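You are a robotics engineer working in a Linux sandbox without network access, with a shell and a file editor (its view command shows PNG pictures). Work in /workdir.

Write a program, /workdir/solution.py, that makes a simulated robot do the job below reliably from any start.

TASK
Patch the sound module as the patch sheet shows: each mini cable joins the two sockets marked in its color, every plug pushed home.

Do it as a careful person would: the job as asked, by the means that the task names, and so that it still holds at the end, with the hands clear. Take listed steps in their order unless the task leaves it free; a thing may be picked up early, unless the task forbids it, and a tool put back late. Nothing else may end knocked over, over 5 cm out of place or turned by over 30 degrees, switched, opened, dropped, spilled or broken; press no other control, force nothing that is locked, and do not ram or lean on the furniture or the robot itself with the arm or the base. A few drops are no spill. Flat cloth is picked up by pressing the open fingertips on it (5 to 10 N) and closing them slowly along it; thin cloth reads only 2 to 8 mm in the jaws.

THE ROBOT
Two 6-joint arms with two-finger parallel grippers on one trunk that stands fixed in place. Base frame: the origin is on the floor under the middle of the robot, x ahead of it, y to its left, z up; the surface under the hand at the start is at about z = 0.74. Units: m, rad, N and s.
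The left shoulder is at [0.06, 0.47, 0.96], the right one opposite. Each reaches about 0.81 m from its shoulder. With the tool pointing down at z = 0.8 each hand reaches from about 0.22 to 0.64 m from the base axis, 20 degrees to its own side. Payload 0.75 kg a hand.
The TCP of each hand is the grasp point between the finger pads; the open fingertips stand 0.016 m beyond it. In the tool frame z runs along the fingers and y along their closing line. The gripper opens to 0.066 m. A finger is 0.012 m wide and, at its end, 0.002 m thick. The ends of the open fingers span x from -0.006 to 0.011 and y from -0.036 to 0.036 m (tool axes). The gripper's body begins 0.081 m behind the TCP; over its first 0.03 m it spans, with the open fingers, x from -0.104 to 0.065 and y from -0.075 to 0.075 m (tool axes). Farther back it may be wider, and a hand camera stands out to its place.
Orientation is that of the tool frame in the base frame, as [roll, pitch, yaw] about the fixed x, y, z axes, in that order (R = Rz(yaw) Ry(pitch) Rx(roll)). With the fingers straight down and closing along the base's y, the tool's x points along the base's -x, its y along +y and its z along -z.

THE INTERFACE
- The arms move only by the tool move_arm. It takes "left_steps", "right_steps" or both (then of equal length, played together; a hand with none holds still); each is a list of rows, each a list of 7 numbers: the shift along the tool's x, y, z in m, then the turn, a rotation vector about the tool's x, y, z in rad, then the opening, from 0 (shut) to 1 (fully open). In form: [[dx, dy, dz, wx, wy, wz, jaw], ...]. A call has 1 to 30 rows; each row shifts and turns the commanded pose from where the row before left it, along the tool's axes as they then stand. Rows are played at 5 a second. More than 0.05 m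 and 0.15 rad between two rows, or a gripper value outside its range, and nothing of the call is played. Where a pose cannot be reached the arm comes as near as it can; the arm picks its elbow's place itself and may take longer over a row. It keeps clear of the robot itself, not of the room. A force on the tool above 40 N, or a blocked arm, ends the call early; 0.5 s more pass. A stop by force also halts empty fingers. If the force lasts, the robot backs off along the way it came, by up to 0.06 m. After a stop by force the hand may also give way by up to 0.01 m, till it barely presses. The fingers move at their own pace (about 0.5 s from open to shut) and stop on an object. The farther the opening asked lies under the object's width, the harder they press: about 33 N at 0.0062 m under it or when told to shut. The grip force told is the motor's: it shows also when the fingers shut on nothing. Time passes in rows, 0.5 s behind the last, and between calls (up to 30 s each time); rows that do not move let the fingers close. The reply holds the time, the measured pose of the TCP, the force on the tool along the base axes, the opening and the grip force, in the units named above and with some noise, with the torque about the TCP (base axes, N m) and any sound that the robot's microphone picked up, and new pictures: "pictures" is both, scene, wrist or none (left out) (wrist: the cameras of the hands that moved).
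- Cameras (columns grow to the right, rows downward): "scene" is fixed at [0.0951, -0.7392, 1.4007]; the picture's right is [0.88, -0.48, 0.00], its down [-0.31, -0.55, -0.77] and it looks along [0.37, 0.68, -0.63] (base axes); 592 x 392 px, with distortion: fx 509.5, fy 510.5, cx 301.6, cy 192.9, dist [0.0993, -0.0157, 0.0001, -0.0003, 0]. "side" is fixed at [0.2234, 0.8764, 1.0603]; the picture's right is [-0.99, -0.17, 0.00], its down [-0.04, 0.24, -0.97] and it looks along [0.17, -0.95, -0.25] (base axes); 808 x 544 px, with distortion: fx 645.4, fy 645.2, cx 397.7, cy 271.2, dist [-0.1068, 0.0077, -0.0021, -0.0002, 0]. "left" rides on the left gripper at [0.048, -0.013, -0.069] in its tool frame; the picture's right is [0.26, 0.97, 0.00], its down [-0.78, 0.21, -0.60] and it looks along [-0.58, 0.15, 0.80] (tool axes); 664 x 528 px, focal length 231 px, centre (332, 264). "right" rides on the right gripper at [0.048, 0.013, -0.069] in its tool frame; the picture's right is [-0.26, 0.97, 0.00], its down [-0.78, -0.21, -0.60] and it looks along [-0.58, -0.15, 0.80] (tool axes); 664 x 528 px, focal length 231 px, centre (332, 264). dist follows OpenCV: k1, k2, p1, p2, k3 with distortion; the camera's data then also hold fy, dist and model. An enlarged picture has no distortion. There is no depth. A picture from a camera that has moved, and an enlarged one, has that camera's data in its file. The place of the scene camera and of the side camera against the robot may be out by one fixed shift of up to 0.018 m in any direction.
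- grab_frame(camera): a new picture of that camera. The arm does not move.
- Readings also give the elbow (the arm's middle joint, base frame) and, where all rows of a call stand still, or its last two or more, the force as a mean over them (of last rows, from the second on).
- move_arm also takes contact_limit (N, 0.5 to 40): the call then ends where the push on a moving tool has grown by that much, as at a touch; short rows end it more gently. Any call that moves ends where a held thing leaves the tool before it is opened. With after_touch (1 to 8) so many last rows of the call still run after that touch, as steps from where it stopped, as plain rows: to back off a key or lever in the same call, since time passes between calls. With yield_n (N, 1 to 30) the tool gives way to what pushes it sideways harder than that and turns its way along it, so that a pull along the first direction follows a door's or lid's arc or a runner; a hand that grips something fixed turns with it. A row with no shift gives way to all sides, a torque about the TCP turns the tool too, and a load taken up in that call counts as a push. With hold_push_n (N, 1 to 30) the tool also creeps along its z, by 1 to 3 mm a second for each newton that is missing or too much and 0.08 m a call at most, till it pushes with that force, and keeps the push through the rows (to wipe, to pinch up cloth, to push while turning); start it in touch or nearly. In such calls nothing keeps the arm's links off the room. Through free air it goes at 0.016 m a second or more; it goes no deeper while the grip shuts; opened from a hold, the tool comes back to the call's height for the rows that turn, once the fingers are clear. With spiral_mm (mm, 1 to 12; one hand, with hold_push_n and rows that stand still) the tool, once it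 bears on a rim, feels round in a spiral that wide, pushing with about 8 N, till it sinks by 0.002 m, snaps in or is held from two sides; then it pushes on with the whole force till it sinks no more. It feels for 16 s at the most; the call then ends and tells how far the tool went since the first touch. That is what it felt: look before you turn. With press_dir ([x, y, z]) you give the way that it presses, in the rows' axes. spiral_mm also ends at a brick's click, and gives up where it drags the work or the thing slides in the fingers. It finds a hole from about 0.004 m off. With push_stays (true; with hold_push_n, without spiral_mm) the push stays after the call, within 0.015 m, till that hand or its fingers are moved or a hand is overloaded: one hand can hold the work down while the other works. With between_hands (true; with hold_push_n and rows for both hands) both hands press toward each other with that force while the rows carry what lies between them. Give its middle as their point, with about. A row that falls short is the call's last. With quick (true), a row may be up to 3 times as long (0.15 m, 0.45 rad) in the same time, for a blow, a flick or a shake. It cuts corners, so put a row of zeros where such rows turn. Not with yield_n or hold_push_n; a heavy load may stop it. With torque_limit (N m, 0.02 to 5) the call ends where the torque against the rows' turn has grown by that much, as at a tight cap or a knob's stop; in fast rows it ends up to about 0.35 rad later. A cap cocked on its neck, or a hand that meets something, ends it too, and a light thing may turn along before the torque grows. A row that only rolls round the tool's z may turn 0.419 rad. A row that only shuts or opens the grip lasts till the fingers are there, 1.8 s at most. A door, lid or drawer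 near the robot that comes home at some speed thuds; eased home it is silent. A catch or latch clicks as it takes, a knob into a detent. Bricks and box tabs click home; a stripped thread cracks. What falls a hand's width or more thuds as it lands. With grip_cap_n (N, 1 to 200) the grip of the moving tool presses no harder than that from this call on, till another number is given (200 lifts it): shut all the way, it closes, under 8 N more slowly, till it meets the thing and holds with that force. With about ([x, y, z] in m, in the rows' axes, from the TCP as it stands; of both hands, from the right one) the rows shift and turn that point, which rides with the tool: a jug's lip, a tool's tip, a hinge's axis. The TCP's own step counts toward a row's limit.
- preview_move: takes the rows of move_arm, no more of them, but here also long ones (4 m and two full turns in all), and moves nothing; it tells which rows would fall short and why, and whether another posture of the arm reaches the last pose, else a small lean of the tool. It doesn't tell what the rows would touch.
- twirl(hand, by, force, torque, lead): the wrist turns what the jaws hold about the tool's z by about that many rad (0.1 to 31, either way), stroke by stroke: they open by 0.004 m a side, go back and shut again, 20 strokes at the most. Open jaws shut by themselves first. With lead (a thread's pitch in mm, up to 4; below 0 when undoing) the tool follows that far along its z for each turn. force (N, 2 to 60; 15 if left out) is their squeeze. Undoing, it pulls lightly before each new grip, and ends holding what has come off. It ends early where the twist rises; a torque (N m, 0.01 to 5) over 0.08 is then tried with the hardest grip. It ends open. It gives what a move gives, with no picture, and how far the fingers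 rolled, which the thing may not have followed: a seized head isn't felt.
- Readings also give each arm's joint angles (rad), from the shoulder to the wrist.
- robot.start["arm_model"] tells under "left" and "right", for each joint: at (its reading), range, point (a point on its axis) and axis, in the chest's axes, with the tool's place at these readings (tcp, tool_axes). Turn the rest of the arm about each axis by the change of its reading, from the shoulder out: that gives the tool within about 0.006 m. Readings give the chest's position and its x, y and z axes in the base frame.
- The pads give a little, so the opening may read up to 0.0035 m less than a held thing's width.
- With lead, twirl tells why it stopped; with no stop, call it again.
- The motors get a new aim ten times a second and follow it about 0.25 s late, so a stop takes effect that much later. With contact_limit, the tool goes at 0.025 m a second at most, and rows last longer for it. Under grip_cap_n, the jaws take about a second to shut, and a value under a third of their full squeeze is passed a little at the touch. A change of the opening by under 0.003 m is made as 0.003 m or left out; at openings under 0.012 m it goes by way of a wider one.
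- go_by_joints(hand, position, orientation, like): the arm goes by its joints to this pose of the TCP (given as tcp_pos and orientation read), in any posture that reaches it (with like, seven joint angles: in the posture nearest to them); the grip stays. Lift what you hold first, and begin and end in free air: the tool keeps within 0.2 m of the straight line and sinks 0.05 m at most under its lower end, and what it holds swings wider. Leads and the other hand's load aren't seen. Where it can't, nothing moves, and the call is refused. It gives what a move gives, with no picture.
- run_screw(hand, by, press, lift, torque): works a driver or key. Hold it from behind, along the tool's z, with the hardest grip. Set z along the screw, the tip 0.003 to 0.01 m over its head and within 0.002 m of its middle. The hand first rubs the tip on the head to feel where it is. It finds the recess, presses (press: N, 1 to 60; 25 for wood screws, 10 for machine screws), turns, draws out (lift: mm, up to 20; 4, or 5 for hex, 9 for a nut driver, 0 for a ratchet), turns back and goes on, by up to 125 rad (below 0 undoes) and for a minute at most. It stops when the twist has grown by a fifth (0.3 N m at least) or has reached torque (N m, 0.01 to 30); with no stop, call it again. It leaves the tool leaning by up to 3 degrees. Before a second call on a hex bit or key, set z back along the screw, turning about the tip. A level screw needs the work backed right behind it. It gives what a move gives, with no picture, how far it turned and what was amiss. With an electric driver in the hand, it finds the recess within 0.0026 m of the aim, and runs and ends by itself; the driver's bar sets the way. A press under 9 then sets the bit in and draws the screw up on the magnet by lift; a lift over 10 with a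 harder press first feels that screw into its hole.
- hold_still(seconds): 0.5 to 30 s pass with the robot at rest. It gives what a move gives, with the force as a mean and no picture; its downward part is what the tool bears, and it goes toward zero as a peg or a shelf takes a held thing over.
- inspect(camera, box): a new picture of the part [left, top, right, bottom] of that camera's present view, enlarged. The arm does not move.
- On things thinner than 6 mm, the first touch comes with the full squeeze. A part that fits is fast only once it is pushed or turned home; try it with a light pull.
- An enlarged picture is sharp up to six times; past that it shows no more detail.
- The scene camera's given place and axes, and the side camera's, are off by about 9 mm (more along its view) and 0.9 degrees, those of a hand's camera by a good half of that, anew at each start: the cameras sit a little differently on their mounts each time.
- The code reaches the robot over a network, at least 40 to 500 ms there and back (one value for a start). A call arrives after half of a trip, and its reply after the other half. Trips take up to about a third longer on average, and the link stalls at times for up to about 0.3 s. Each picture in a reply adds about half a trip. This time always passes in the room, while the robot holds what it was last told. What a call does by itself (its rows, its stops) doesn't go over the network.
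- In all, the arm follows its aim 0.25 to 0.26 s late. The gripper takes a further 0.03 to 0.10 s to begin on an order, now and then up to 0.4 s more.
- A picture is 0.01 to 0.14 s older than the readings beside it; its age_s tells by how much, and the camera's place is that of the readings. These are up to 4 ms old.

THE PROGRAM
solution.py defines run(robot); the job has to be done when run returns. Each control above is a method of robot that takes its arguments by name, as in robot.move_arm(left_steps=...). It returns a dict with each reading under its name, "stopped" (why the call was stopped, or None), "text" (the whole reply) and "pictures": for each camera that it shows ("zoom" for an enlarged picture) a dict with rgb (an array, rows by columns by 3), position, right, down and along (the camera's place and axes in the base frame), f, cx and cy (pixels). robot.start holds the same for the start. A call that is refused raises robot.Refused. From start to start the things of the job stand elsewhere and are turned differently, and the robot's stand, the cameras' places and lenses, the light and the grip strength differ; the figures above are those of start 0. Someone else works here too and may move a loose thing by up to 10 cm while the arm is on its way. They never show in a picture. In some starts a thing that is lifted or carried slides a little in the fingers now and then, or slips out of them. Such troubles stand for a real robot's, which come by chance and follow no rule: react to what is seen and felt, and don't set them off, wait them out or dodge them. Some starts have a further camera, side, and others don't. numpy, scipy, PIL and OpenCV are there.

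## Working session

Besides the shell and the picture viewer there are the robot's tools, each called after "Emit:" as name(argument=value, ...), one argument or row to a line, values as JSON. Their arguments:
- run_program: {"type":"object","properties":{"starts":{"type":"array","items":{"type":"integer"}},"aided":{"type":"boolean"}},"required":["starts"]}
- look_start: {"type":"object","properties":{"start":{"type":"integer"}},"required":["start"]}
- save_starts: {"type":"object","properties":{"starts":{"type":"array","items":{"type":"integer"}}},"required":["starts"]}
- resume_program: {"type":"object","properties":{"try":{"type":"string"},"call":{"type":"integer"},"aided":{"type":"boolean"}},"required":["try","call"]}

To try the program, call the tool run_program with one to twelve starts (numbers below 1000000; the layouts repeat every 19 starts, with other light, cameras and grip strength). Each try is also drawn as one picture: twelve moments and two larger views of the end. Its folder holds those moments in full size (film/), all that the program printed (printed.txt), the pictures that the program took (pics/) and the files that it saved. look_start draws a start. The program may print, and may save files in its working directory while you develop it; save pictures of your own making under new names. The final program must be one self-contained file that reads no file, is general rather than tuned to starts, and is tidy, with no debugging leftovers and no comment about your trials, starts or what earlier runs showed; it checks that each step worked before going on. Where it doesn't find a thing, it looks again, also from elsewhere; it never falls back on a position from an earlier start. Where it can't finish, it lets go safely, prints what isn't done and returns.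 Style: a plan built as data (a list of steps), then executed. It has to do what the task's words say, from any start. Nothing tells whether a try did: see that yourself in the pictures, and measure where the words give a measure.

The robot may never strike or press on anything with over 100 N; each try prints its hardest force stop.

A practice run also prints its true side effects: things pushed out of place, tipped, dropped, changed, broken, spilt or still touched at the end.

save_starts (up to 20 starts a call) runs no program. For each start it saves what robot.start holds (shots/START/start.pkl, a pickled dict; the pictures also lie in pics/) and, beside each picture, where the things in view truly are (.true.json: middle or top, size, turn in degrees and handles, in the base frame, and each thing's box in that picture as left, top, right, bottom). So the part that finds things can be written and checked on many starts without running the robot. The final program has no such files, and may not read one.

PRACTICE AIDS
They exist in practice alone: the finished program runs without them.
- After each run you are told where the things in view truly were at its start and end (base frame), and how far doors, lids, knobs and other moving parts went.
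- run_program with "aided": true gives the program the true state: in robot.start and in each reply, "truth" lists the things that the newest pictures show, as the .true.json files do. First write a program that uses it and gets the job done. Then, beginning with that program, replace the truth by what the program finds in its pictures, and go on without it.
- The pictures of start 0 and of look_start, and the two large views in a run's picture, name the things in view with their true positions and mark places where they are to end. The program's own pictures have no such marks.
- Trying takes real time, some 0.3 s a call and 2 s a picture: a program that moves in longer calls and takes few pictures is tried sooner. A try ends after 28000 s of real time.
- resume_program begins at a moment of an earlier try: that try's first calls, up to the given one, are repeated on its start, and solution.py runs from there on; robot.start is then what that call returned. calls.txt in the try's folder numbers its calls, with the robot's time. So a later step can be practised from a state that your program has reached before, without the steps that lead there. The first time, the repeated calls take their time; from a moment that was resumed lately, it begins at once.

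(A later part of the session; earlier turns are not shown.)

```bash
cd /workdir; sed -n 1,300p src/i_hold.py
```

```text
# ------------------------------------------------------------- holding plugs

class Hold:
    """A way to hold a plug.

    angle is that between the fingers and the pin, which leans toward the camera; the fingers
    meet the axis so far back from the pin's tip, and so deep along their own length.
    """

    def __init__(self, angle, back, depth):
        self.angle, self.back = np.asarray(angle), back
        self.point = np.array([FINGER_MIDDLE, 0, FINGER_END - depth])

    def tool(self, plug, closing):
        """Tool poses that hold the plug so, once fingers that close along the given directions have squared it."""
        axis, angle = unit(plug[:3, 2] - (closing @ plug[:3, 2])[..., None] * closing), self.angle[..., None]
        z = axis * np.cos(angle) + np.cross(axis, closing) * np.sin(angle)
        axes = np.stack(np.broadcast_arrays(np.cross(closing, z), closing, z), -1)
        return frame(axes, on_axis(plug, self.back) - axes @ self.point)

    def plug(self):
        """The plug's frame in the tool frame."""
        return plug_frame(self.point, about(Y, self.angle)[:, 2], self.back)


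# Holds for plugging in; the flatter ones reach farther.
INSERTS = [Hold(angle * DEG, 0.030, 0.009) for angle in (48, 51.5, 55)]
# A hold that keeps the fingers clear of a cable that curls behind its plug.
BY_THE_FRONT = Hold(75 * DEG, 0.021, 0.008)
PICK_DEPTH, NARROW, ONE_PLUG = 0.0038, 0.024, (0.006, 0.0115)
CABLE, HANGING_Z, CLOSE = 0.3, 1.0, 0.025
# How far the hand leans to swivel a plug on the table, and how much farther till its housing is just clear of the table.
SWIVEL_TILT, FURTHER_TILT = 43 * DEG, 5 * DEG
PIVOT, HOUSING = np.array([(FINGER_MIDDLE, 0, FINGER_END - PICK_DEPTH), (-0.104, 0, -0.1)])
DRAWN_IN = np.array([0.001, 0, -0.002])  # how closing fingers shift a hanging plug
# How far from its expected place a held plug is searched for, in the tool frame: along, across and out of the
# fingers' plane; and how far turned in and out of that plane.
GRIP_RANGES = np.array([0.01, 0.008, 0.002, 0.55, 0.3])
LEEWAY = 1.25  # the misfit that is put up with where gripping anew would cost much


class Grip:
    """What a hand holds: a cable's colour and the plug's frame in the tool frame."""

    def __init__(self, colour, plug):
        self.colour, self.plug = colour, plug
        self.unseen = self.failures = 0
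        self.socket = None  # the socket that the pin is in
        self.evaded = []  # for each try that the cable's other plug has evaded, the way that the hand leant
        self.forget_sightings()

    def forget_sightings(self):
        self.bearings, self.ranges = collections.deque(maxlen=3), collections.deque(maxlen=9)
        self.merit = 0.0  # that of the clearest sighting
        self.landed = False  # once the tip has touched the panel, touch tells its range better than sight

    def note(self, plug, merit, eye):
        """Take in one more sighting of the plug's ends. A picture tells their bearings well, but their ranges badly."""
        ends = on_axis(plug, np.array([0, BARREL_END])) - eye
        self.bearings.append(unit(ends))
        if not (self.landed and len(self.ranges) > 2):
            self.ranges.append(length(ends))
        tip, rear = eye + unit(np.median(self.bearings, 0)) * np.median(self.ranges, 0)[:, None]
        self.plug, self.merit = plug_frame(tip, unit(tip - rear)), max(self.merit, merit)

    def angle(self):
        """The angle between the fingers and the pin."""
        return np.arctan2(self.plug[0, 2], self.plug[2, 2])

    def reach(self):
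        """How far back from the pin's tip the fingers meet the plug's axis, and how deep along their own length."""
        back = (self.plug[0, 3] - FINGER_MIDDLE) / max(self.plug[0, 2], 0.1)
        return back, FINGER_END - on_axis(self.plug, back)[2]

    def misfit(self, side):
        """How far the plug is from sitting as it should for entering a socket; up to 1 will do."""
        back, depth = self.reach()
        return 0.3 * self.failures + max(
            abs(depth - 0.011) / 0.012, abs(back - 0.03) / 0.01, abs(self.angle() / DEG - 48) / 18, abs(self.plug[1, 2]) / 0.3,
            (0.026 - clearance(self.plug, side)) / 0.02, 0.72 * np.sqrt(self.unseen))

    def firm(self, side):
        """Whether the plug can be pushed home as it is held."""
        return self.reach()[1] > 0.005 and clearance(self.plug, side) > PIN + 0.005


def clearance(held, side):
    """How far the whole hand stays behind the tip of a held plug."""
    spheres = hand_spheres(side, 2 * BARREL_RADIUS)
    return ((held[:3, 3] - spheres[:, :3]) @ held[:3, 2] - spheres[:, 3]).min()


def upright(held, point, back, headings):
    """Tool poses, toward the headings, that have a held plug pin down through point, so far back from its tip."""
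    axes = aligning(held[:3, 2], -Z)
    axes = about(Z, headings - np.arctan2(axes[1, 2], axes[0, 2])) @ axes
    return frame(axes, point - axes @ on_axis(held, back))


def leant(pose, angle):
    """A pose for swivelling with the hand leant farther, about its fingertips; or less far, about its housing."""
    centre = PIVOT if angle > 0 else HOUSING
    return pose @ frame(about(Y, angle), centre) @ shift(-centre)


def facing(plug):
    """A frame at the plug's middle with x along its pin and z toward the origin, as far as that goes."""
    middle, x = on_axis(plug, PLUG_MIDDLE), plug[:3, 2]
    y = unit(np.cross(x, middle))
    return frame(np.transpose([x, y, np.cross(x, y)]), middle)


def fit_grip(arm, picture):
    """Measure in a picture how the plug sits in the fingers; tells whether it was seen."""
    grip, tool = arm.grip, inverse(arm.mount)
    along, across = about(Y, grip.angle())[:, [2, 0]].T
    ranges = GRIP_RANGES[:, None] * [along, across, Y, across, Y] @ tool[:3, :3].T
    likeness, before = picture.likeness(grip.colour), tool @ grip.plug
    plug, merit = fit_plug(picture, likeness, before, ranges)
    gain = merit - plug_merits(picture, softened(picture, likeness, before), before[:3, 3], before[:3, 2])
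    g = arm.mount @ plug; b = (g[0, 3] - FINGER_MIDDLE) / max(g[0, 2], 0.1); print('   grip', round(merit, 2), 'gain', round(gain, 2), 'back', round(b * 1e3, 1), 'depth', round((FINGER_END - on_axis(g, b)[2]) * 1e3, 1), np.degrees(np.arctan2(g[:2, 2], g[2, 2])).round(1))  # DEV
    if merit < 0.72:
        return False
    if gain > 0.25 + 0.5 * max(0, grip.merit - merit):  # it has moved
        grip.forget_sightings()
    if merit > grip.merit - 0.2:  # else it is partly hidden
        grip.note(arm.mount @ plug, merit, arm.mount[:3, 3])
    grip.unseen = 0
    return True


def covered(picture, points, colours):
    """For points in the base frame, whether the picture shows one of the colours there."""
    pixels = picture.pixel(carry(inverse(picture.pose), points))
    return picture.shows(pixels) & (np.max([sample(picture.likeness(colour), pixels) for colour in colours], 0) > 0.6)


def flanks(picture, plug, backs):
    """How much of the table is covered by cables to the left and to the right of a lying plug, so far back from its tip."""
    along, aside = combinations(np.linspace(-0.008, 0.008, 13), np.arange(0.0075, 0.017, 0.001))
    places, aside = on_axis(plug, np.add.outer(backs, along)) - 0.003 * Z, np.outer(aside, unit(np.cross(Z, plug[:3, 2])))
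    return np.array([covered(picture, places + sign * aside, COLOURS).mean(-1) for sign in (1, -1)])


class Handling:
    """Picks a cable up and passes its ends between the hands till both hold them fit to plug in."""

    def __init__(self, rig, survey):
        self.rig, self.survey, self.world, self.arms = rig, survey, rig.world, rig.arms
        self.partings = collections.Counter()  # for each colour, how often its plugs were parted from their neighbours
        self.picks = collections.Counter()  # for each colour and arm, how often that arm has gone for it

    def glimpse(self, arm, colour, plug, spread, hanging):
        """The plugs that one picture shows around the expected one, the nearest first."""
        middle = on_axis(plug, PLUG_MIDDLE)
        picture = self.rig.look(arm, middle, 2 * spread + 0.06)
        plane, eye = picture.pose @ facing(inverse(picture.pose) @ plug), picture.pose[:3, 3]
        search = LYING_NEAR if not hanging else HANGING_ANYWHERE if spread > 0.04 else HANGING_NEAR
        seen = plugs_in(picture, colour, plane, spread, search)
        seen = [plug for plug in seen if length(np.cross(unit(on_axis(plug, PLUG_MIDDLE) - eye), middle - eye)) < 1.3 * spread]
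        return sorted(seen, key=lambda plug: length(on_axis(plug, PLUG_MIDDLE) - middle))

    def sight(self, arm, colour, plug, spreads, hanging=True):
        """The plug that is expected about there, as the hand sees it now; what a wide look finds is looked at closely."""
        for spread in spreads:
            for seen in self.glimpse(arm, colour, plug, spread, hanging)[:2]:
                closer = self.glimpse(arm, colour, seen, CLOSE, hanging) if spread > 0.05 and hanging else [seen]
                if closer:
                    return closer[0]
            print('   not seen', spread)  # DEV
            self.rig.wait(1)
        raise Trouble(f"the {colour} plug is not where it was expected")

    def note_grip(self, arm, colour, hold):
        """Check that the shut fingers hold one plug, and note it."""
        print('   shut', round(arm.opening, 4), arm.force)  # DEV
        if not ONE_PLUG[0] < arm.opening < ONE_PLUG[1]:
            raise Trouble(f"the {arm.name} hand did not get the {colour} plug alone")
        arm.grip = Grip(colour, hold.plug())

    def shut(self, arm, colour, hold):
        self.rig.set_jaw(arm, 0)
        self.note_grip(arm, colour, hold)

    def look_at_grip(self, arm):
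        return self.rig.look(arm, carry(arm.pose, on_axis(arm.grip.plug, 0.022)), 0.07)

    def see_grip(self, arm):
        """Measure the grip in a close picture; tells whether the plug was seen, and counts the times that it was not."""
        arm.grip.unseen += 1
        return fit_grip(arm, self.look_at_grip(arm))

    def let_go(self, arm):
        arm.grip = None
        self.rig.set_jaw(arm, NARROW)

    # ---- picking a cable off the table

    def pick_options(self, picture, colour, plug):
        """For each hand its best way to pick a lying plug, as (cost, arm, plug, hold, pose).

        No cable should lie under the fingers, nor across the plug, least of all ahead of the fingers.
        """
        rolls, angles, backs = combinations(np.arange(-30, 31, 10) * DEG, np.arange(75, 126, 10) * DEG, np.linspace(0.0215, 0.0305, 4))
        flat = plug_frame(on_axis(plug, PLUG_MIDDLE), level(plug[:3, 2]), PLUG_MIDDLE)
        poses = Hold(angles, backs, PICK_DEPTH).tool(flat, about(flat[:3, 2], rolls) @ np.cross(flat[:3, 2], Z))
        clutter = flanks(picture, plug, backs).mean(0)
        along = np.arange(0.002, 0.07, 0.001)
        crossed = covered(picture, on_axis(plug, along) + 0.004 * Z, set(COLOURS) - {colour})
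        burden = (crossed * np.where(along < backs[:, None] + 0.008, 3, 1)).max(1)
        for arm in self.arms:
            joints, margin = arm.solve(poses)
            costs = (3 * (angles - 85 * DEG) ** 2 + 8 * rolls ** 2 + 200 * abs(backs - 0.0245)
                     + 5 * np.tanh(8 * clutter) + burden + length(plug[:3, 3] - arm.shoulder)
                     + crowding(self.world.gaps(arm, joints, NARROW)[:, 1:] - 0.003, 0.025).sum(1)
                     + cramp(np.minimum(margin, arm.solve(shift(0.06 * Z) @ poses)[1]))
                     + self.rig.whim * self.rig.chance.normal())
            best = costs.argmin()
            print('      option', arm.name, costs[best].round(1), clutter[best].round(2), burden[best]) if costs[best] < 9 else 0  # DEV
            yield costs[best], arm, plug, Hold(angles[best], backs[best], PICK_DEPTH), poses[best]

    def pick(self, colour, handicap=lambda arm: 0):
        """Find a loose plug and pick it up, swivelled in the grip for plugging in; handicap is a cost for either arm."""
        self.world.hanging = None
        for picture, plugs in self.survey.search(colour):
            options = [option for plug in plugs for option in self.pick_options(picture, colour, plug)]
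            cost, arm, plug, hold, pose = min(options, key=lambda option: option[0] + handicap(option[1]) + 3 * self.picks[colour, option[1]])
            print('   pick', [round(float(o[0]), 2) for o in options], arm.name, plug[:3, 3].round(3), np.degrees(hold.angle).round(), hold.back)  # DEV
            if cost < 17:
                break
        else:
            raise Trouble(f"no {colour} plug was found within reach")
        left, right = flanks(picture, plug, np.array([hold.back]))[:, 0]
        may_part = self.partings[colour] < 3 and not self.world.over_module(on_axis(plug, PLUG_END), 0.01)
        print('   flanks', round(left, 2), round(right, 2))  # DEV
        if (may_part and max(left, right) > 0.75) or (not self.go_down(arm, colour, plug, hold, pose, NARROW) and may_part):
            self.part(arm, colour, plug, 1 if left > right else -1)
            return self.pick(colour, handicap)
        self.picks[colour, arm] += 1
        self.rig.set_jaw(arm, 0, grip_cap_n=14)
        if arm.opening > ONE_PLUG[1]:
            self.pass_over_neighbour(arm)
        place = carry(arm.pose, hold.point)
        self.rig.straight(arm, shift(0.01 * Z) @ arm.pose, pace=0.35)
        self.note_grip(arm, colour, hold)
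        self.draw_forward(arm, level(plug[:3, 2]))

        def clutter(places):
            around = places[:, None] + 0.004 * np.array(list(itertools.product(range(-3, 4), range(-3, 4), [-1])))
            own = covered(picture, around, [colour]) & (length(places - on_axis(plug, hold.back))[:, None] > 0.015)
            return 3 * np.tanh(8 * (covered(picture, around, set(COLOURS) - {colour}) | own).mean(1))

        self.swivel(arm, self.resting(arm, place, clutter))

    def go_down(self, arm, colour, plug, hold, pose, opening):
        """Bring the fingers, opened so far, down to the table at a lying plug; tells whether they got there."""
        other = self.rig.other(arm)
        arm.jaw = opening / FULL_OPENING
        self.rig.route({arm: arm.solve(shift(0.05 * Z) @ pose)[0], other: other.home})
        return self.touch_down(arm, self.come_over(arm, colour, plug, hold, 0.005 if opening else 0.0022) + 0.002)

    def part(self, arm, colour, plug, side):
        """Put the shut fingers down between a plug's cable and what lies close beside it (1: to its left), and open them."""
        self.partings[colour] += 1
        if arm.pose[2, 3] < PANEL_Z:
            self.rig.straight(arm, shift(0.04 * Z) @ arm.pose)
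        angles = np.arange(75, 126, 10) * DEG
        behind = Hold(angles, PLUG_END + 0.008, PICK_DEPTH)
        behind.point += 0.0045 * side * Y
        poses = behind.tool(plug, unit(np.cross(plug[:3, 2], Z)))
        joints = self.rig.cheapest(arm, poses, abs(angles - 90 * DEG) + cramp(arm.solve(shift(0.06 * Z) @ poses)[1]), "the plugs")
        self.go_down(arm, colour, plug, behind, arm.links(joints)[0], 0)
        self.rig.set_jaw(arm, np.clip(2 * self.world.gaps(arm, arm.joints, 0.02)[1:].min(), NARROW, 0.05))
        self.rig.straight(arm, shift(0.05 * Z) @ arm.pose, pace=0.4)

    def draw_forward(self, arm, forward):
        """Raise the plug and draw it forward as far as there is room, out from under a cable that may lie across it."""
        draws = np.linspace(0, 0.05, 6)
        poses = shift(np.outer(draws, forward) + 0.02 * Z) @ arm.pose
        joints, margin = arm.solve(poses)
        slack = CABLE_REACH - self.rig.tether([poses[:, :3, 3]] * 2)
        room = np.min([self.world.gaps(arm, joints)[:, 1:].min(1), margin, slack], 0)
        self.rig.straight(arm, poses[(draws + 5 * np.minimum.accumulate(room).clip(None, 0.02)).argmax()], pace=0.4)

    def come_over(self, arm, colour, plug, hold, aside):
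        """By sight, bring the fingers a little above a lying plug, at most so far aside; tells how far they have to sink then."""
        first = plug
        for tries in range(7):
            if abs(plug[2, 2]) < 0.25:
                plug = plug_frame(on_axis(plug, PLUG_MIDDLE), level(plug[:3, 2]), PLUG_MIDDLE)
            plug = self.sight(arm, colour, plug, (CLOSE, 0.045, 0.07), hanging=False)
            if length(level(plug[:3, 2]) - level(first[:3, 2])) > 20 * DEG:
                raise Trouble(f"the {colour} plug has been moved")
            way = on_axis(plug, hold.back) + 0.009 * Z - carry(arm.pose, hold.point)
            misses = way @ level(plug[:3, 2]) / 0.004, way @ arm.pose[:3, 1] / aside, way[2] / 0.005
            print('   over', (np.array(misses) * (4, aside * 1e3, 5)).round(1), plug[:3, 3].round(4), plug[:3, 2].round(2), arm.force)  # DEV
            if length(np.array(misses)) < max(1, 0.3 * tries + 0.1):
                return 0.009 - way[2]
```

```bash
cd /workdir; sed -n 301,530p src/i_hold.py
```

```text
            way[2] = max(way[2], TABLE_Z + 0.008 - carry(arm.pose, hold.point)[2]) + 0.016 * (length(way[:2]) > 0.01)
            self.rig.straight(arm, shift(way) @ arm.pose, pace=0.45)
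        raise Trouble(f"the {arm.name} hand does not get over the {colour} plug")

    def touch_down(self, arm, distance):
        """Lower the fingertips till they rest lightly on the table; tells whether they got there."""
        goal = arm.pose[2, 3] - distance
        self.rig.press(arm, shift(np.outer((0.4, 0.8, 1, 1), -distance * Z)) @ arm.pose, (0, 1, 2, -2))
        print('   touch', round(distance * 1e3, 1), 'short', round((arm.pose[2, 3] - goal) * 1e3, 1), arm.pose[2, 3].round(4), arm.force)  # DEV
        return arm.pose[2, 3] - goal < 0.0095

    def pass_over_neighbour(self, arm):
        """Another cable is caught beside the plug: narrow the fingers above it, so that they come down inside it."""
        low = arm.pose
        print('   neighbour', round(arm.opening, 4))  # DEV
        self.rig.set_jaw(arm, 0.018)
        for _ in range(4):
            if arm.pose[2, 3] < low[2, 3] + 0.0035:
                self.rig.straight(arm, shift(0.0055 * Z) @ low)
        self.rig.set_jaw(arm, 0.0115)
        self.touch_down(arm, arm.pose[2, 3] - low[2, 3] + 0.002)
        self.rig.set_jaw(arm, 0)

    def resting(self, arm, place, clutter=lambda places: 0):
        """A pose near a place in which the held plug lies on the table and the hand leans over its cable.

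        Other places are taken only near the module, where the table surely is.
        """
        grid = np.transpose(combinations(np.arange(-0.13, 0.08, 0.02), np.arange(-0.34, 0.35, 0.02), [0]))
        places = np.vstack([place, self.world.panel[:3, 3] + grid]) * (1, 1, 0) + (TABLE_Z + 0.005) * Z
        costs = (15 * length(places - place) + clutter(places) + 99 * self.world.over_module(places, 0.018)
                 + 80 * (self.rig.tether([places] * 2) + 0.02 - CABLE_REACH).clip(0))
        which, headings = combinations(np.argsort(costs)[:70], np.arange(0, 360, 15) * DEG)
        axes = attitude(headings, SWIVEL_TILT, np.pi)
        poses = frame(axes, places[which] - axes @ PIVOT)
        joints, margins = arm.solve(np.array([poses, retracted(poses, 0.03), leant(poses, FURTHER_TILT)]))
        gaps = self.world.gaps(arm, joints)[..., 1:].min((0, 2))
        costs = (costs[which] + 0.8 * abs(joints[0] - arm.joints)[:, 3:].sum(1) + np.where(gaps > 0.006, 0, np.inf)
                 + 2 * cramp(margins.min(0)))
        j = self.rig.cheapest(arm, poses, costs, "a free place on the table"); k = length(joints[0] - j).argmin(); print('   resting', (places[which[k]] - place).round(3), round(headings[k] / DEG), round(costs[k], 1), (j - arm.joints).round(1), gaps[k].min().round(3))  # DEV
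        return arm.links(self.rig.cheapest(arm, poses, costs, "a free place on the table"))[0]

    def press_rear(self, arm, poses, forces):
        """Press the held plug on the table through these poses; tells whether it has turned far enough."""
        self.rig.press(arm, poses, forces)
        print('   swivel', (carry(arm.pose, PIVOT)[2] - TABLE_Z).round(4), np.degrees(np.arccos(-arm.pose[2, 2])).round(1), arm.force)  # DEV
        arm.grip.forget_sightings()
        return self.see_grip(arm) and clearance(arm.grip.plug, arm.side) > 0.012

    def swivel(self, arm, pose):
        """Press the rear of the lightly held plug on the table, so that it turns between the fingers; then grip it hard."""
        self.rig.route({arm: arm.solve(retracted(pose, 0.03))[0]})
        arm.grip.plug = frame(about(Y, 60 * DEG - arm.grip.angle()), PIVOT) @ shift(-PIVOT) @ arm.grip.plug
        landing = blend(arm.pose, pose, np.array([0.3, 0.6, 0.8, 1]))
        leaning = blend(pose, leant(pose, FURTHER_TILT), np.array([0, 0.4, 0.7, 1, 1]))
        if not self.press_rear(arm, np.vstack([landing, leaning]), (0, 0, 1, 3, 3, 3, 3, 3, 0)):
            # Fingertips that touch down early leave room to lean farther; otherwise the housing has touched first.
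            pose, way = shift(-0.002 * Z) @ arm.pose, 1 if carry(arm.pose, PIVOT)[2] > TABLE_Z + 0.0115 else -1
            for angle in way * np.array([3.5, 6, -3.5]) * DEG:
                if self.press_rear(arm, blend(arm.pose, leant(pose, angle), np.array([0.3, 0.6, 0.8, 1, 1, 1])), (1, 3, 3, 3, 3, 0)):
                    break
        self.rig.straight(arm, shift(0.03 * Z) @ arm.pose, pace=0.5)
        self.rig.set_jaw(arm, 0, grip_cap_n=200)

    def lift(self, arm):
        """Raise the held end, as nearly straight up as the arm can, till the cable hangs clear.

        The hand first turns its cable's side inward: later, with its fingers level, that turn would wind the cable round them.
        """
        outward = level(arm.pose[:3, 3] - arm.shoulder)
        turns, pitches, reaches = combinations(np.arange(-30, 31, 15) * DEG, np.arange(0, 131, 10) * DEG, np.arange(-0.15, 0.151, 0.03))
        axes = attitude(np.arctan2(outward[1], outward[0]) + turns, pitches, arm.side * 80 * DEG)
        for height in (TABLE_Z + 0.18, HANGING_Z + 0.27):
            if height > arm.pose[2, 3] + 0.04:
                poses = frame(axes, (*arm.pose[:2, 3], height) + np.outer(reaches, outward))
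                self.rig.route({arm: self.rig.cheapest(arm, poses, pitches + abs(turns) + 15 * abs(reaches), "up")})

    def pick_up(self, colour):
        """Pick a cable up by one plug, and lift it till the other one hangs free."""
        self.pick(colour)
        self.lift(self.rig.holders()[0])

    # ---- taking the hanging end

    def middle(self, taker=None):
        """Where the hands meet: over the module, so that a cable that slips lands within reach; a little toward the taker."""
        return np.array([np.clip(self.world.panel[0, 3] - 0.07, 0.31, 0.41), 0.02 * taker.side if taker else 0, HANGING_Z])

    def presenting(self, arm):
        """Joints that hold the cable's end so that its other plug hangs in the middle.

        One finger is above the other, so a pull cannot swivel the plug, and the cable leaves on the robot's side.
        """
        turns, pitches, rolls = combinations(np.arange(20, 101, 10) * DEG, np.arange(50, 101, 10) * DEG, np.arange(60, 106, 15) * DEG)
        axes = attitude(-arm.side * turns, pitches, arm.side * rolls)
        cable_end = self.middle(self.rig.other(arm)) + (CABLE + 0.01) * Z + 0.02 * axes @ arm.grip.plug[:3, 2]
        poses = frame(axes, cable_end - axes @ on_axis(arm.grip.plug, PLUG_END))
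        costs = 0.5 * abs(turns - 60 * DEG) + abs(pitches - 80 * DEG) + abs(rolls - 90 * DEG)
        return self.rig.cheapest(arm, poses, costs, "the middle", further=lambda joints: 0.5 * abs(joints - arm.joints).max(1))

    def letting_hang(self, arm, hanging):
        """Joints that hold the plug pin down at a place."""
        outward, turns = level(hanging - arm.shoulder), np.arange(-70, 71, 10) * DEG
        poses = upright(arm.grip.plug, hanging, PLUG_MIDDLE, np.arctan2(outward[1], outward[0]) + turns)
        costs = abs(turns) + 3 * cramp(arm.solve(shift(-0.06 * Z) @ np.array([poses, retracted(poses, 0.07)]))[1].min(0))
        return self.rig.cheapest(arm, poses, costs, "the middle", further=lambda joints: 0.3 * abs(joints - arm.joints).max(1))

    def approach(self, arm, plug, hold, distance, inertia):
        """Joints that stand a distance short of holding a hanging plug, with the hand clear of its cable.

        The cable has to pass on the hand's inner side, or it would catch on the housing once the hands are level.
        """
        other = self.rig.other(arm)
        turns, leans = combinations(np.arange(-70, 71, 10) * DEG, np.arange(-35, 36, 7) * DEG)
        sideways = unit(np.cross(-plug[:3, 2], about(Z, turns) @ level(plug[:3, 3] - arm.shoulder)))
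        poses = hold.tool(plug, np.cos(leans)[:, None] * sideways + np.outer(np.sin(leans), plug[:3, 2]))
        body = hand_spheres(arm.side, FULL_OPENING)[:BODY_SPHERES]
        centres = body[:, :3] @ np.swapaxes(poses[:, :3, :3], 1, 2) + poses[:, None, :3, 3]
        rear = on_axis(plug, 0.065)
        cable = np.vstack([np.linspace(rear, end, 20) for end in (self.middle(arm) + CABLE * Z, rear + 0.2 * Z, on_axis(plug, 0.14))])
        gaps = (length(centres[:, :, None] - cable) - body[:, 3:]).min((1, 2))
        postures, margin = arm.solve(poses)
        costs = (7 * (1 - gaps / 0.065).clip(0) ** 2 + 3 * leans ** 2 + 3 * (arm.side * leans < -0.01) + 0.5 * turns ** 2
                 + 2 * cramp(margin / 1.3) + 3 * cramp((postures[:, 2] - JOINT_LOW[2]) / 2.8)
                 + sum(3 * (1 - length(poses[:, :3, 0] - way) / 0.7).clip(0) for way in other.grip.evaded[-2:]))

        def further(joints):
            near = arm.solve(retracted(arm.links(joints)[0], -distance))[0]
            gaps = gap_between((arm, other), (np.array([joints, near]), other.joints)).min(0)
            return inertia * abs(joints - arm.joints).max(1) + 5 * crowding(gaps, 0.05)

        j = self.rig.cheapest(arm, retracted(poses, distance), costs, "the hanging plug", further=further); k = abs(arm.solve(retracted(poses, distance))[0] - j).sum(1).argmin(); print('   approach', round(turns[k] / DEG), round(leans[k] / DEG), round(gaps[k], 3), j.round(2), plug[:3, 3].round(3), plug[:3, 2].round(2)); return j  # DEV
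        return self.rig.cheapest(arm, retracted(poses, distance), costs, "the hanging plug", further=further)

    def come_round(self, arm, colour, plug, hold):
        """By sight, bring the open fingers round a hanging plug."""
        first, dodges = plug, 0
        for tries in range(8):
            before, plug = plug, self.sight(arm, colour, plug, (CLOSE, 0.045, 0.08))
            dodges += tries > 1 and length(on_axis(plug, hold.back) - on_axis(before, hold.back)) > 0.011
            if dodges > 1 or length(plug[:3, 2] - first[:3, 2]) > 30 * DEG:
                raise Trouble(f"the {arm.name} hand pushes the {colour} plug away")
            offset = carry(inverse(arm.pose), on_axis(plug, hold.back)) + DRAWN_IN - hold.point
            pose = hold.tool(plug, arm.pose[:3, 1]) @ shift(DRAWN_IN)
            turn = length(rotation_vector(inverse(arm.pose) @ pose)) if tries < 4 else 0
            misses = offset @ about(Y, hold.angle) / (0.003, 0.007, 0.0035)
            print('   home', (offset @ about(Y, hold.angle) * 1e3).round(1), round(turn / DEG, 1), plug[:3, 2].round(2), arm.force)  # DEV
            if max(length(misses), turn / (4 * DEG)) < max(1, 0.3 * tries + 0.1):
                return
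            if turn < 2.5 * DEG:
                pose = arm.pose @ shift(offset)
            if length(offset) > 0.04 or abs(offset[1]) > arm.opening / 2 - 0.012:
                pose = retracted(pose, 0.022)
            self.rig.straight(arm, pose, pace=0.45)
        raise Trouble(f"the {arm.name} hand does not get round the {colour} plug")

    def let_hang(self, taker, holder):
        """Bring the taker's end down and let it hang; tells where its plug then is."""
        self.spread()
        self.rig.route({holder: self.presenting(holder), taker: self.letting_hang(taker, self.middle(taker) + 0.03 * Z)})
        plug = shift(-0.02 * Z) @ taker.pose @ taker.grip.plug
        taker.grip, holder.grip.evaded = None, []
        self.rig.set_jaw(taker, FULL_OPENING)
        self.rig.straight(taker, retracted(taker.pose, 0.08))
        return self.sight(taker, holder.grip.colour, plug_frame(on_axis(plug, PLUG_MIDDLE), -Z, PLUG_MIDDLE), (0.06, 0.12))

    def find_hanging(self, taker, holder, hold):
        """Hold the cable up in the middle and find its free plug; a curled cable hangs less far down."""
        taker.jaw = 1.0
        for rise, distance in ((0, 0.14), (0.09, 0.17), (0, 0.22)):
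            plug = plug_frame(self.middle(taker) + rise * Z, -Z, PLUG_MIDDLE)
            goals = {} if rise or distance > 0.2 else {holder: self.presenting(holder)}
            self.rig.route({**goals, taker: self.approach(taker, plug, hold, distance, 0 if goals else 0.4)}, floor=HANGING_Z + 0.22)
            self.rig.wait(1.5)
            with contextlib.suppress(Trouble):
                return self.sight(taker, holder.grip.colour, plug, (0.08, 0.14))
            self.rig.check_grips()
        raise Trouble("the cable's free plug was not seen")

    def take_hanging(self, taker, hold):
        """Let the cable hang from the other hand, and take its free end."""
        holder = self.rig.other(taker)
        grip, top = holder.grip, self.middle(taker) + CABLE * Z
        if len(grip.evaded) % 3 == 2 and not taker.grip:
            hold = BY_THE_FRONT
        self.world.hanging = box_along(self.middle(taker), top, 0.02)
        plug = self.let_hang(taker, holder) if taker.grip else self.find_hanging(taker, holder, hold)
        self.world.hanging = box_along(plug[:3, 3], top, 0.015)
        self.rig.route({taker: self.approach(taker, plug, hold, 0.08, 0.4)})
        grip.evaded.append(taker.pose[:3, 0])
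        self.come_round(taker, grip.colour, plug, hold)
        self.shut(taker, grip.colour, hold)
        grip.evaded, self.world.hanging = [], None
        self.rig.straight(taker, shift(0.04 * Z + 0.03 * level(taker.shoulder - taker.pose[:3, 3])) @ taker.pose)
        self.see_grip(taker)

    def spread(self):
        """Hold both ends side by side, with their pins down."""
        goals, turns = {}, np.arange(10, 81, 10) * DEG
        for arm in self.arms:
            held = arm.grip.plug if arm.grip.misfit(arm.side) < LEEWAY else INSERTS[0].plug()
            poses = upright(held, self.middle() + (0, 0.1 * arm.side, 0.08), PLUG_MIDDLE, -arm.side * turns)
            goals[arm] = self.rig.cheapest(arm, poses, abs(turns - 45 * DEG), "the middle")
        self.rig.route(goals)

    def put_down(self):
        """Lay a held cable on the table: beside the module, or in front of it once its other end is plugged in."""
        if len(self.rig.holders()) == 2 and not any(arm.grip.socket for arm in self.arms):
            with contextlib.suppress(Trouble):
                self.spread()
        for arm in sorted(self.rig.holders(), key=lambda arm: arm.pose[2, 3]):
            colour, other = arm.grip.colour, self.rig.other(arm)
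            if not (arm.grip.socket or other.grip):
                place = arm.pose[:3, 3] * (1, 1, 0) + TABLE_Z * Z
                if colour not in self.world.entered.values():
                    # The free plug lands far back, and the cable is laid from there toward the robot.
                    far, place = (self.world.panel[:3, 3] + (x, 0.29 * arm.side, TABLE_Z - PANEL_Z) for x in (0.08, -0.07))
                    self.lift(arm)
                    self.rig.route({arm: self.survey.view(arm, far, 0.36), other: other.home})
                with contextlib.suppress(Trouble):
                    pose = self.resting(arm, place)
                    self.rig.route({arm: arm.solve(retracted(pose, 0.03))[0], other: other.home})
                    self.rig.straight(arm, retracted(pose, 0.01), pace=0.4)
            self.rig.dropped[colour] = arm.pose[:3, 3]
            self.let_go(arm)
            self.rig.withdraw(arm, 0.06)
```

```bash
cd /workdir; sed -n 1,260p src/j_socket.py
```

```text
# ---------------------------------------------------------------- plugging in

End = collections.namedtuple("End", "arm socket hold cost")
# The pin's tip hovers over the panel; depths at which it is in the mouth, surely inside, at the spring, and home.
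HOVER, IN_MOUTH, INSIDE, AT_SPRING, HOME = 0.009, 0.0008, 0.004, 0.008, 0.0137
OVERLOOK = shift((-0.055, 0, 0.08))
PUSHING_SHOULDER = 1.08  # a shoulder that is lowered farther has too little travel left for a push
# How far beyond the hole to aim, try after try: a picture tells distances least well.
AIMS = np.array([-0.3, -0.3, -1.5, 0.9, -0.3, -2.7, 2.1]) / 1000
# Once the tip has landed, row by row: the further depth that is asked, and a wiggle of the hand's roll.
WIGGLE = np.transpose([np.linspace(0, 0.004, 9), 0.05 * np.sin(np.arange(9) * np.pi / 2)])
# Points of the room that a plug's barrel will take up over its socket, and how many of them make a cable that is in the way.
BARREL_ROOM = np.array([(x, y, z) for x in range(-6, 7) for y in range(-6, 7) for z in range(2, 15) if np.hypot(x, y) < 6.2]) / 1000
IN_THE_WAY = 100


def stations(seats):
    """Where a hand passes that plugs in: at its seat, over it, and on its way back."""
    return np.array([seats, OVERLOOK @ seats, retracted(seats, 0.03), shift(0.07 * Z) @ retracted(seats, 0.03)])


def bareness(picture, panel, socket):
    """How much of the place of a socket's plug is in plain view and shows neither a plug nor a cable."""
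    barrel = carry(panel, PANEL.dot(socket) + BARREL_ROOM / 2 + 0.008 * Z)
    pixels = picture.pixel(carry(inverse(picture.pose), barrel))
    return np.mean(picture.shows(pixels) & picture.clear(pixels) & ~covered(picture, barrel, COLOURS))


class Patching:
    """Puts a cable's pins into their sockets and pushes them home, while the other hand minds the other end."""

    def __init__(self, rig, handling):
        self.rig, self.handling, self.world, self.arms = rig, handling, rig.world, rig.arms
        self.order = ()
        self.looked_over = None  # the sockets that were full when the patch was last looked over
        self.panel_seen = {}  # for each arm, the panel's pose as its camera last saw it
        self.pushes = collections.Counter()  # for each arm and socket, how often that arm has set about pushing the plug home
        self.doubtful = set()  # the sockets whose plugs were not seen at the last look

    # ---- which hand, which socket

    def seats(self, arm, socket, held, standing=None):
        """Tool poses that have a held plug home in a socket, and their costs; other plugs are standing in some sockets."""
        headings = np.arange(-110, 111, 5) * DEG
        poses = upright(held, self.world.socket(socket), PIN, headings)
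        joints, margins = arm.solve(stations(poses))
        standing = set(self.world.entered if standing is None else standing) - {socket}
        gaps = self.world.gaps(arm, joints, 0.02, self.world.boxes(standing)).min(0)
        # A push is commanded well below the seat, and the robot refuses commands near its own body.
        gaps = np.c_[gaps, self.world.gaps(arm, arm.solve(shift(-0.06 * Z) @ poses)[0], 0.02, BODY)]
        sights = np.linspace((poses @ arm.mount)[:, :2, 3], self.world.socket(socket)[:2], 20)
        hidden = sum((1 - length(sights - self.world.socket(other)[:2]).min(0) / 0.018).clip(0) for other in standing)
        return poses, (2 * crowding(gaps, 0.025).sum(1) + 3 * cramp((margins.min(0) + 0.05) / 1.75) + 4 * hidden
                       + 25 * (joints[0, :, 1] - PUSHING_SHOULDER).clip(0) + 0.5 * (headings - joints[0, :, 0]) ** 2 + 0.3 * headings ** 2)

    def end(self, arm, socket, standing=None):
        """A cable's end for one hand and one socket, with the best hold and that hold's cost."""
        return min((End(arm, socket, hold, self.seats(arm, socket, hold.plug(), standing)[1].min()) for hold in INSERTS),
                   key=lambda end: end.cost + 6 * end.hold.angle)

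    def share_out(self, sockets, standing=None):
        """A cable's two ends: the left socket goes to the left hand."""
        return [self.end(arm, socket, standing) for arm, socket in zip(self.arms, sorted(sockets, key=lambda socket: socket[::-1]))]

    def open_ends(self, colour):
        """The ends of a cable that are not yet home. A last one stays with the hand that holds it, or goes to the handier one."""
        ends = [end for end in self.share_out(self.world.wiring[colour]) if end.socket not in self.world.seated]
        if len(ends) != 1:
            return ends
        holders = [arm for arm in self.rig.holders() if arm.grip.colour == colour]
        return [min((self.end(arm, ends[0].socket) for arm in holders or self.arms),
                    key=lambda end: end.cost + 3 * self.pushes[end.arm, end.socket])]

    def choose_order(self):
        """Sort the cables from left to right and from the back, unless another order leaves the hands much more room."""
        wiring = self.world.wiring
        plain = sorted(wiring, key=lambda colour: max((column, -row) for row, column in wiring[colour]))

        @functools.cache
        def cost(colour, earlier):
            ends = self.share_out(wiring[colour], [socket for other in earlier for socket in wiring[other]])
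            return sum(end.cost ** 2 for end in ends) + 4 * (colour != plain[len(earlier)])

        self.order = min(itertools.permutations(plain),
                         key=lambda order: sum(cost(colour, frozenset(order[:k])) for k, colour in enumerate(order)))
        print('   order', self.order)  # DEV

    def ready(self, end):
        """Whether a hand holds its plug so that it can put it into its socket; less will do once the other plug is home."""
        arm, grip = end.arm, end.arm.grip
        if not grip:
            return False
        leeway = LEEWAY if self.world.seated.intersection(self.world.wiring[grip.colour]) else 1
        cost = self.seats(arm, end.socket, grip.plug @ shift((PIN - AT_SPRING) * Z))[1].min()
        return grip.misfit(arm.side) < leeway and cost < leeway * (end.cost + 8)

    def take_ends(self, colour):
        """Pass the held cable between the hands till both are ready."""
        for _ in range(4):
            if all(map(self.ready, self.open_ends(colour))):
                self.handling.spread()
                for arm in self.arms:
                    self.handling.see_grip(arm)
            unready = [end for end in self.open_ends(colour) if not self.ready(end)]
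            if not unready:
                return
            end = min(unready, key=lambda end: (bool(end.arm.grip), end.arm.pose[2, 3]))
            self.handling.take_hanging(end.arm, end.hold)
        raise Trouble("the plugs sit badly in the hands")

    def pick_last(self, colour):
        """Pick up the loose plug of a cable whose other plug is home."""
        (end,) = self.open_ends(colour)
        self.handling.pick(colour, lambda arm: min(self.end(arm, end.socket).cost, 8))
        if not self.ready(*self.open_ends(colour)):
            raise Trouble(f"the last {colour} plug sits badly in the hand")

    # ---- over the socket

    def seat_costs(self, end, standing=None):
        """Poses in which an end is nearly home as its hand holds it, or is to hold it, and their costs."""
        arm, (poses, costs) = end.arm, self.seats(end.arm, end.socket, end.hold.plug(), standing)
        if not arm.grip:
            return poses, costs
        held = arm.grip.plug @ shift(max(0, PIN + 0.002 - clearance(arm.grip.plug, arm.side)) * Z)
        poses, held_costs = self.seats(arm, end.socket, held, standing)
        return poses, held_costs + (0 if arm.grip.firm(arm.side) else costs.clip(0, 20) / 2)

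    def leaning(self, arm, socket, offsets, costs, further):
        """Joints that hold a plug at an offset from a socket, leaning away from the robot, so that the slack falls there."""
        which, headings, leans = combinations(np.arange(len(offsets)), np.arange(-90, 91, 15) * DEG, np.array([35, 25, 15, 0]) * DEG)
        turns = rotation(arm.side * level(offsets[which]) * leans[:, None])
        poses = frame(turns, self.world.socket(socket) + offsets[which]) @ upright(arm.grip.plug, np.zeros(3), PLUG_MIDDLE, headings)
        costs = costs[which] - 3 * leans + (headings + arm.side * 40 * DEG) ** 2
        return self.rig.cheapest(arm, poses, costs, "its place over the module", further=further)

    def waiting(self, arm, end, postures):
        """Joints that keep the cable's other end beside a hand that passes through these postures to plug its end in."""
        bearings, rises = combinations(np.arange(60, 121, 15) * DEG, np.array([0.1, 0.125, 0.15]))
        offsets = about(Z, arm.side * bearings)[..., 0] * np.sqrt((CABLE_REACH - 0.015) ** 2 - rises[:, None] ** 2) + np.outer(rises + 0.02, Z)
        return self.leaning(arm, end.socket, offsets, abs(bearings - 85 * DEG) + 10 * rises,
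                            lambda joints: 8 * crowding(gap_between((arm, end.arm), (joints, postures[:, None])).min(0), 0.06))

    def hover(self, end, sibling):
        """Bring a hand over its socket and find the panel; sibling is the socket for the cable's other end."""
        arm, other = end.arm, self.rig.other(end.arm)
        poses, costs = self.seat_costs(end)
        if costs.min() == np.inf:
            raise Trouble(f"the {arm.name} hand cannot reach its socket")
        postures = arm.solve(stations(poses[(costs + self.rig.whim * self.rig.chance.normal(size=len(costs))).argmin()]))[0]
        print('   hover', costs.min().round(2), postures[0].round(2))  # DEV
        arm.jaw = 0 if arm.grip else NARROW / FULL_OPENING
        goals = {arm: postures[1], other: self.waiting(other, end, postures) if other.grip else other.home}
        if arm.grip and sibling in self.world.seated:
            offset = self.world.socket(end.socket) - self.world.socket(sibling) + 0.095 * Z
            over = self.leaning(arm, sibling, offset[None], np.zeros(1), lambda joints: abs(joints - postures[1]).max(1))
            self.rig.route({arm: over, other: goals.pop(other)})
        self.rig.route(goals)
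        self.see_panel(arm, end.socket)

    def find_panel(self, picture, spread):
        """The panel's pose in the camera, or None; the plugs that are home help to tell the columns apart."""
        marks = [(PANEL.dot(seated) + 0.014 * Z, self.world.entered[seated]) for seated in self.world.seated]
        guesses = frame(about(X, np.array([0, 4, -4]) * DEG)) @ inverse(picture.pose) @ self.world.panel
        sightings = (PANEL.find(picture, guess, spread, marks) for guess in guesses)
        return next((seen for seen in sightings if seen is not None), None)

    def see_panel(self, arm, socket):
        """Find the panel afresh in a wide picture, if need be from farther back; notices when the module has been moved."""
        for spread in (0.05, 0.15):
            picture = self.rig.look(arm, self.world.socket(socket) + 0.02 * Z, 0.3 + spread)
            seen = self.find_panel(picture, spread)
            if seen is not None:
                self.panel_seen[arm] = picture.pose @ seen
                print('   panel', ((self.panel_seen[arm] - self.world.panel)[:3, 3] * 1e3).round(1), PANEL.last[1], round(PANEL.last[2], 2))  # DEV
                if length(carry(self.panel_seen[arm], PANEL.dot(socket)) - self.world.socket(socket)) < 0.04:
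                    return
                self.world.place_panel([levelled(picture.pose, seen)])
                raise Trouble("the module has moved")
            print('   panel not seen')  # DEV
            self.rig.withdraw(arm, 0.05)
        raise Trouble("the panel was not seen")

    def at_socket(self, arm, socket):
        """The tool's pose relative to a socket, as the panel was last seen."""
        return inverse(self.panel_seen[arm] @ shift(PANEL.dot(socket))) @ arm.pose

    def see_socket(self, arm, socket, held):
        """A close picture of a socket and of a plug that is held so; the panel is found in it afresh."""
        dot, expected = PANEL.dot(socket), carry(self.panel_seen[arm], PANEL.dot(socket))
        for size, spread in ((0.14, 0.015), (0.3, 0.02)):
            picture = self.rig.look(arm, (expected + carry(arm.pose, on_axis(held, 0.005))) / 2, size)
            seen = PANEL.find(picture, inverse(picture.pose) @ self.panel_seen[arm], spread)
            if seen is not None and length(carry(picture.pose @ seen, dot) - expected) < PANEL.pitch.min() / 2:
                self.panel_seen[arm] = picture.pose @ seen
                return picture
            print('   lost', seen is not None and (carry(picture.pose @ seen, dot) - expected).round(3), PANEL.last[1:])  # DEV
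        raise Trouble("the panel was lost from sight")

    def pin(self, arm, socket):
        """The held plug's frame relative to its socket, as both were last seen."""
        return self.at_socket(arm, socket) @ arm.grip.plug

    def see_pin(self, arm, socket):
        """Measure the socket and the grip anew while the pin's tip is in the open; gives the picture."""
        picture = self.see_socket(arm, socket, arm.grip.plug)
        if not fit_grip(arm, picture):
            fit_grip(arm, self.handling.look_at_grip(arm))
        p = self.pin(arm, socket); print('   pin', (p[:3, 3] * 1e3).round(1), np.degrees(p[:2, 2]).round(1), PANEL.last[1], round(PANEL.last[2], 2), arm.force, len(arm.grip.ranges))  # DEV
        return picture

    def see_standing(self, arm, socket, colour, held, expected):
        """How deep the plug that should stand in a socket is in it, by the line of sight to its rim.

        It is 0 if the socket shows no plug, and as expected if cables hide the plug's outline.
        """
        picture = self.see_socket(arm, socket, held)
        camera = self.at_socket(arm, socket) @ arm.mount
        ranges = np.array([0.002 * X, 0.002 * Y, 0.008 * Z, 0.15 * X, 0.15 * Y]) @ camera[:3, :3]
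        plug, merit = fit_plug(picture, picture.likeness(colour), inverse(camera) @ plug_frame(np.zeros(3), -Z, AT_SPRING), ranges, False)
        plug, eye = camera @ plug, camera[:3, 3]
        sight = near_rim(plug, eye) - eye
        depth = PIN - eye[2] - sight[2] * (length(eye[:2]) - BARREL_RADIUS) / length(sight[:2])
        print('   standing', round(merit, 2), (plug[:3, 3] * 1e3).round(1), np.degrees(plug[:2, 2]).round(1), 'rim', round(depth * 1e3, 1), 'held', ((self.at_socket(arm, socket) @ held)[:3, 3] * 1e3).round(1), arm.force)  # DEV
        if merit > 0.65 and length(on_axis(plug, PIN)[:2]) < 0.006 and length(plug[:2, 2]) < 20 * DEG:
            return depth
        print('   unsure', bareness(picture, self.panel_seen[arm], socket).round(2), expected)  # DEV
        return expected if bareness(picture, self.panel_seen[arm], socket) < 0.6 else 0

    def bring(self, arm, socket, held, height):
        """Move the hand so that a plug which is held so stands square, with its tip at a height over the socket."""
        plug, way = arm.pose @ held, height * Z - (self.at_socket(arm, socket) @ held)[:3, 3]
        turn = frame(aligning(plug[:3, 2], -self.panel_seen[arm][:3, 2]), plug[:3, 3] + self.world.panel[:3, :3] @ way)
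        self.rig.straight(arm, turn @ shift(-plug[:3, 3]) @ arm.pose, pace=0.4)
        self.panel_seen[arm] = shift((self.world.panel - self.panel_seen[arm])[:3, :3] @ way) @ self.panel_seen[arm]

    def line_up(self, arm, socket):
        """By sight, bring the pin's tip a little over the socket with the plug square to the panel.

        Gives those points of the barrel's room at which the first two pictures show one and the same cable.
        """
        colours, crossings = sorted(set(self.world.entered.values())), []
        for height in (0.03, HOVER, HOVER, HOVER):
            self.bring(arm, socket, arm.grip.plug, height)
            picture, room = self.see_pin(arm, socket), carry(self.panel_seen[arm], PANEL.dot(socket) + BARREL_ROOM)
            crossings.append(np.reshape([covered(picture, room, [colour]) for colour in colours], (-1, len(room))) > 0)
            if arm.grip.misfit(arm.side) > LEEWAY:
                self.handling.see_grip(arm)
            if arm.grip.misfit(arm.side) > LEEWAY:
                raise Trouble(f"the {arm.grip.colour} plug has shifted in the {arm.name} hand")
            pin = self.pin(arm, socket)
            if len(crossings) > 1 and length(pin[:3, 3] - HOVER * Z) < 0.005 and length(pin[:2, 2]) < 2.5 * DEG:
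                break
        print('   crossing', (crossings[0] & crossings[1]).any(0).sum())  # DEV
        return BARREL_ROOM[(crossings[0] & crossings[1]).any(0)]

    def clear_mouth(self, arm, socket):
        """Line up over the socket. A loop of cable that would get pinched under the plug is swept aside with the pin."""
```

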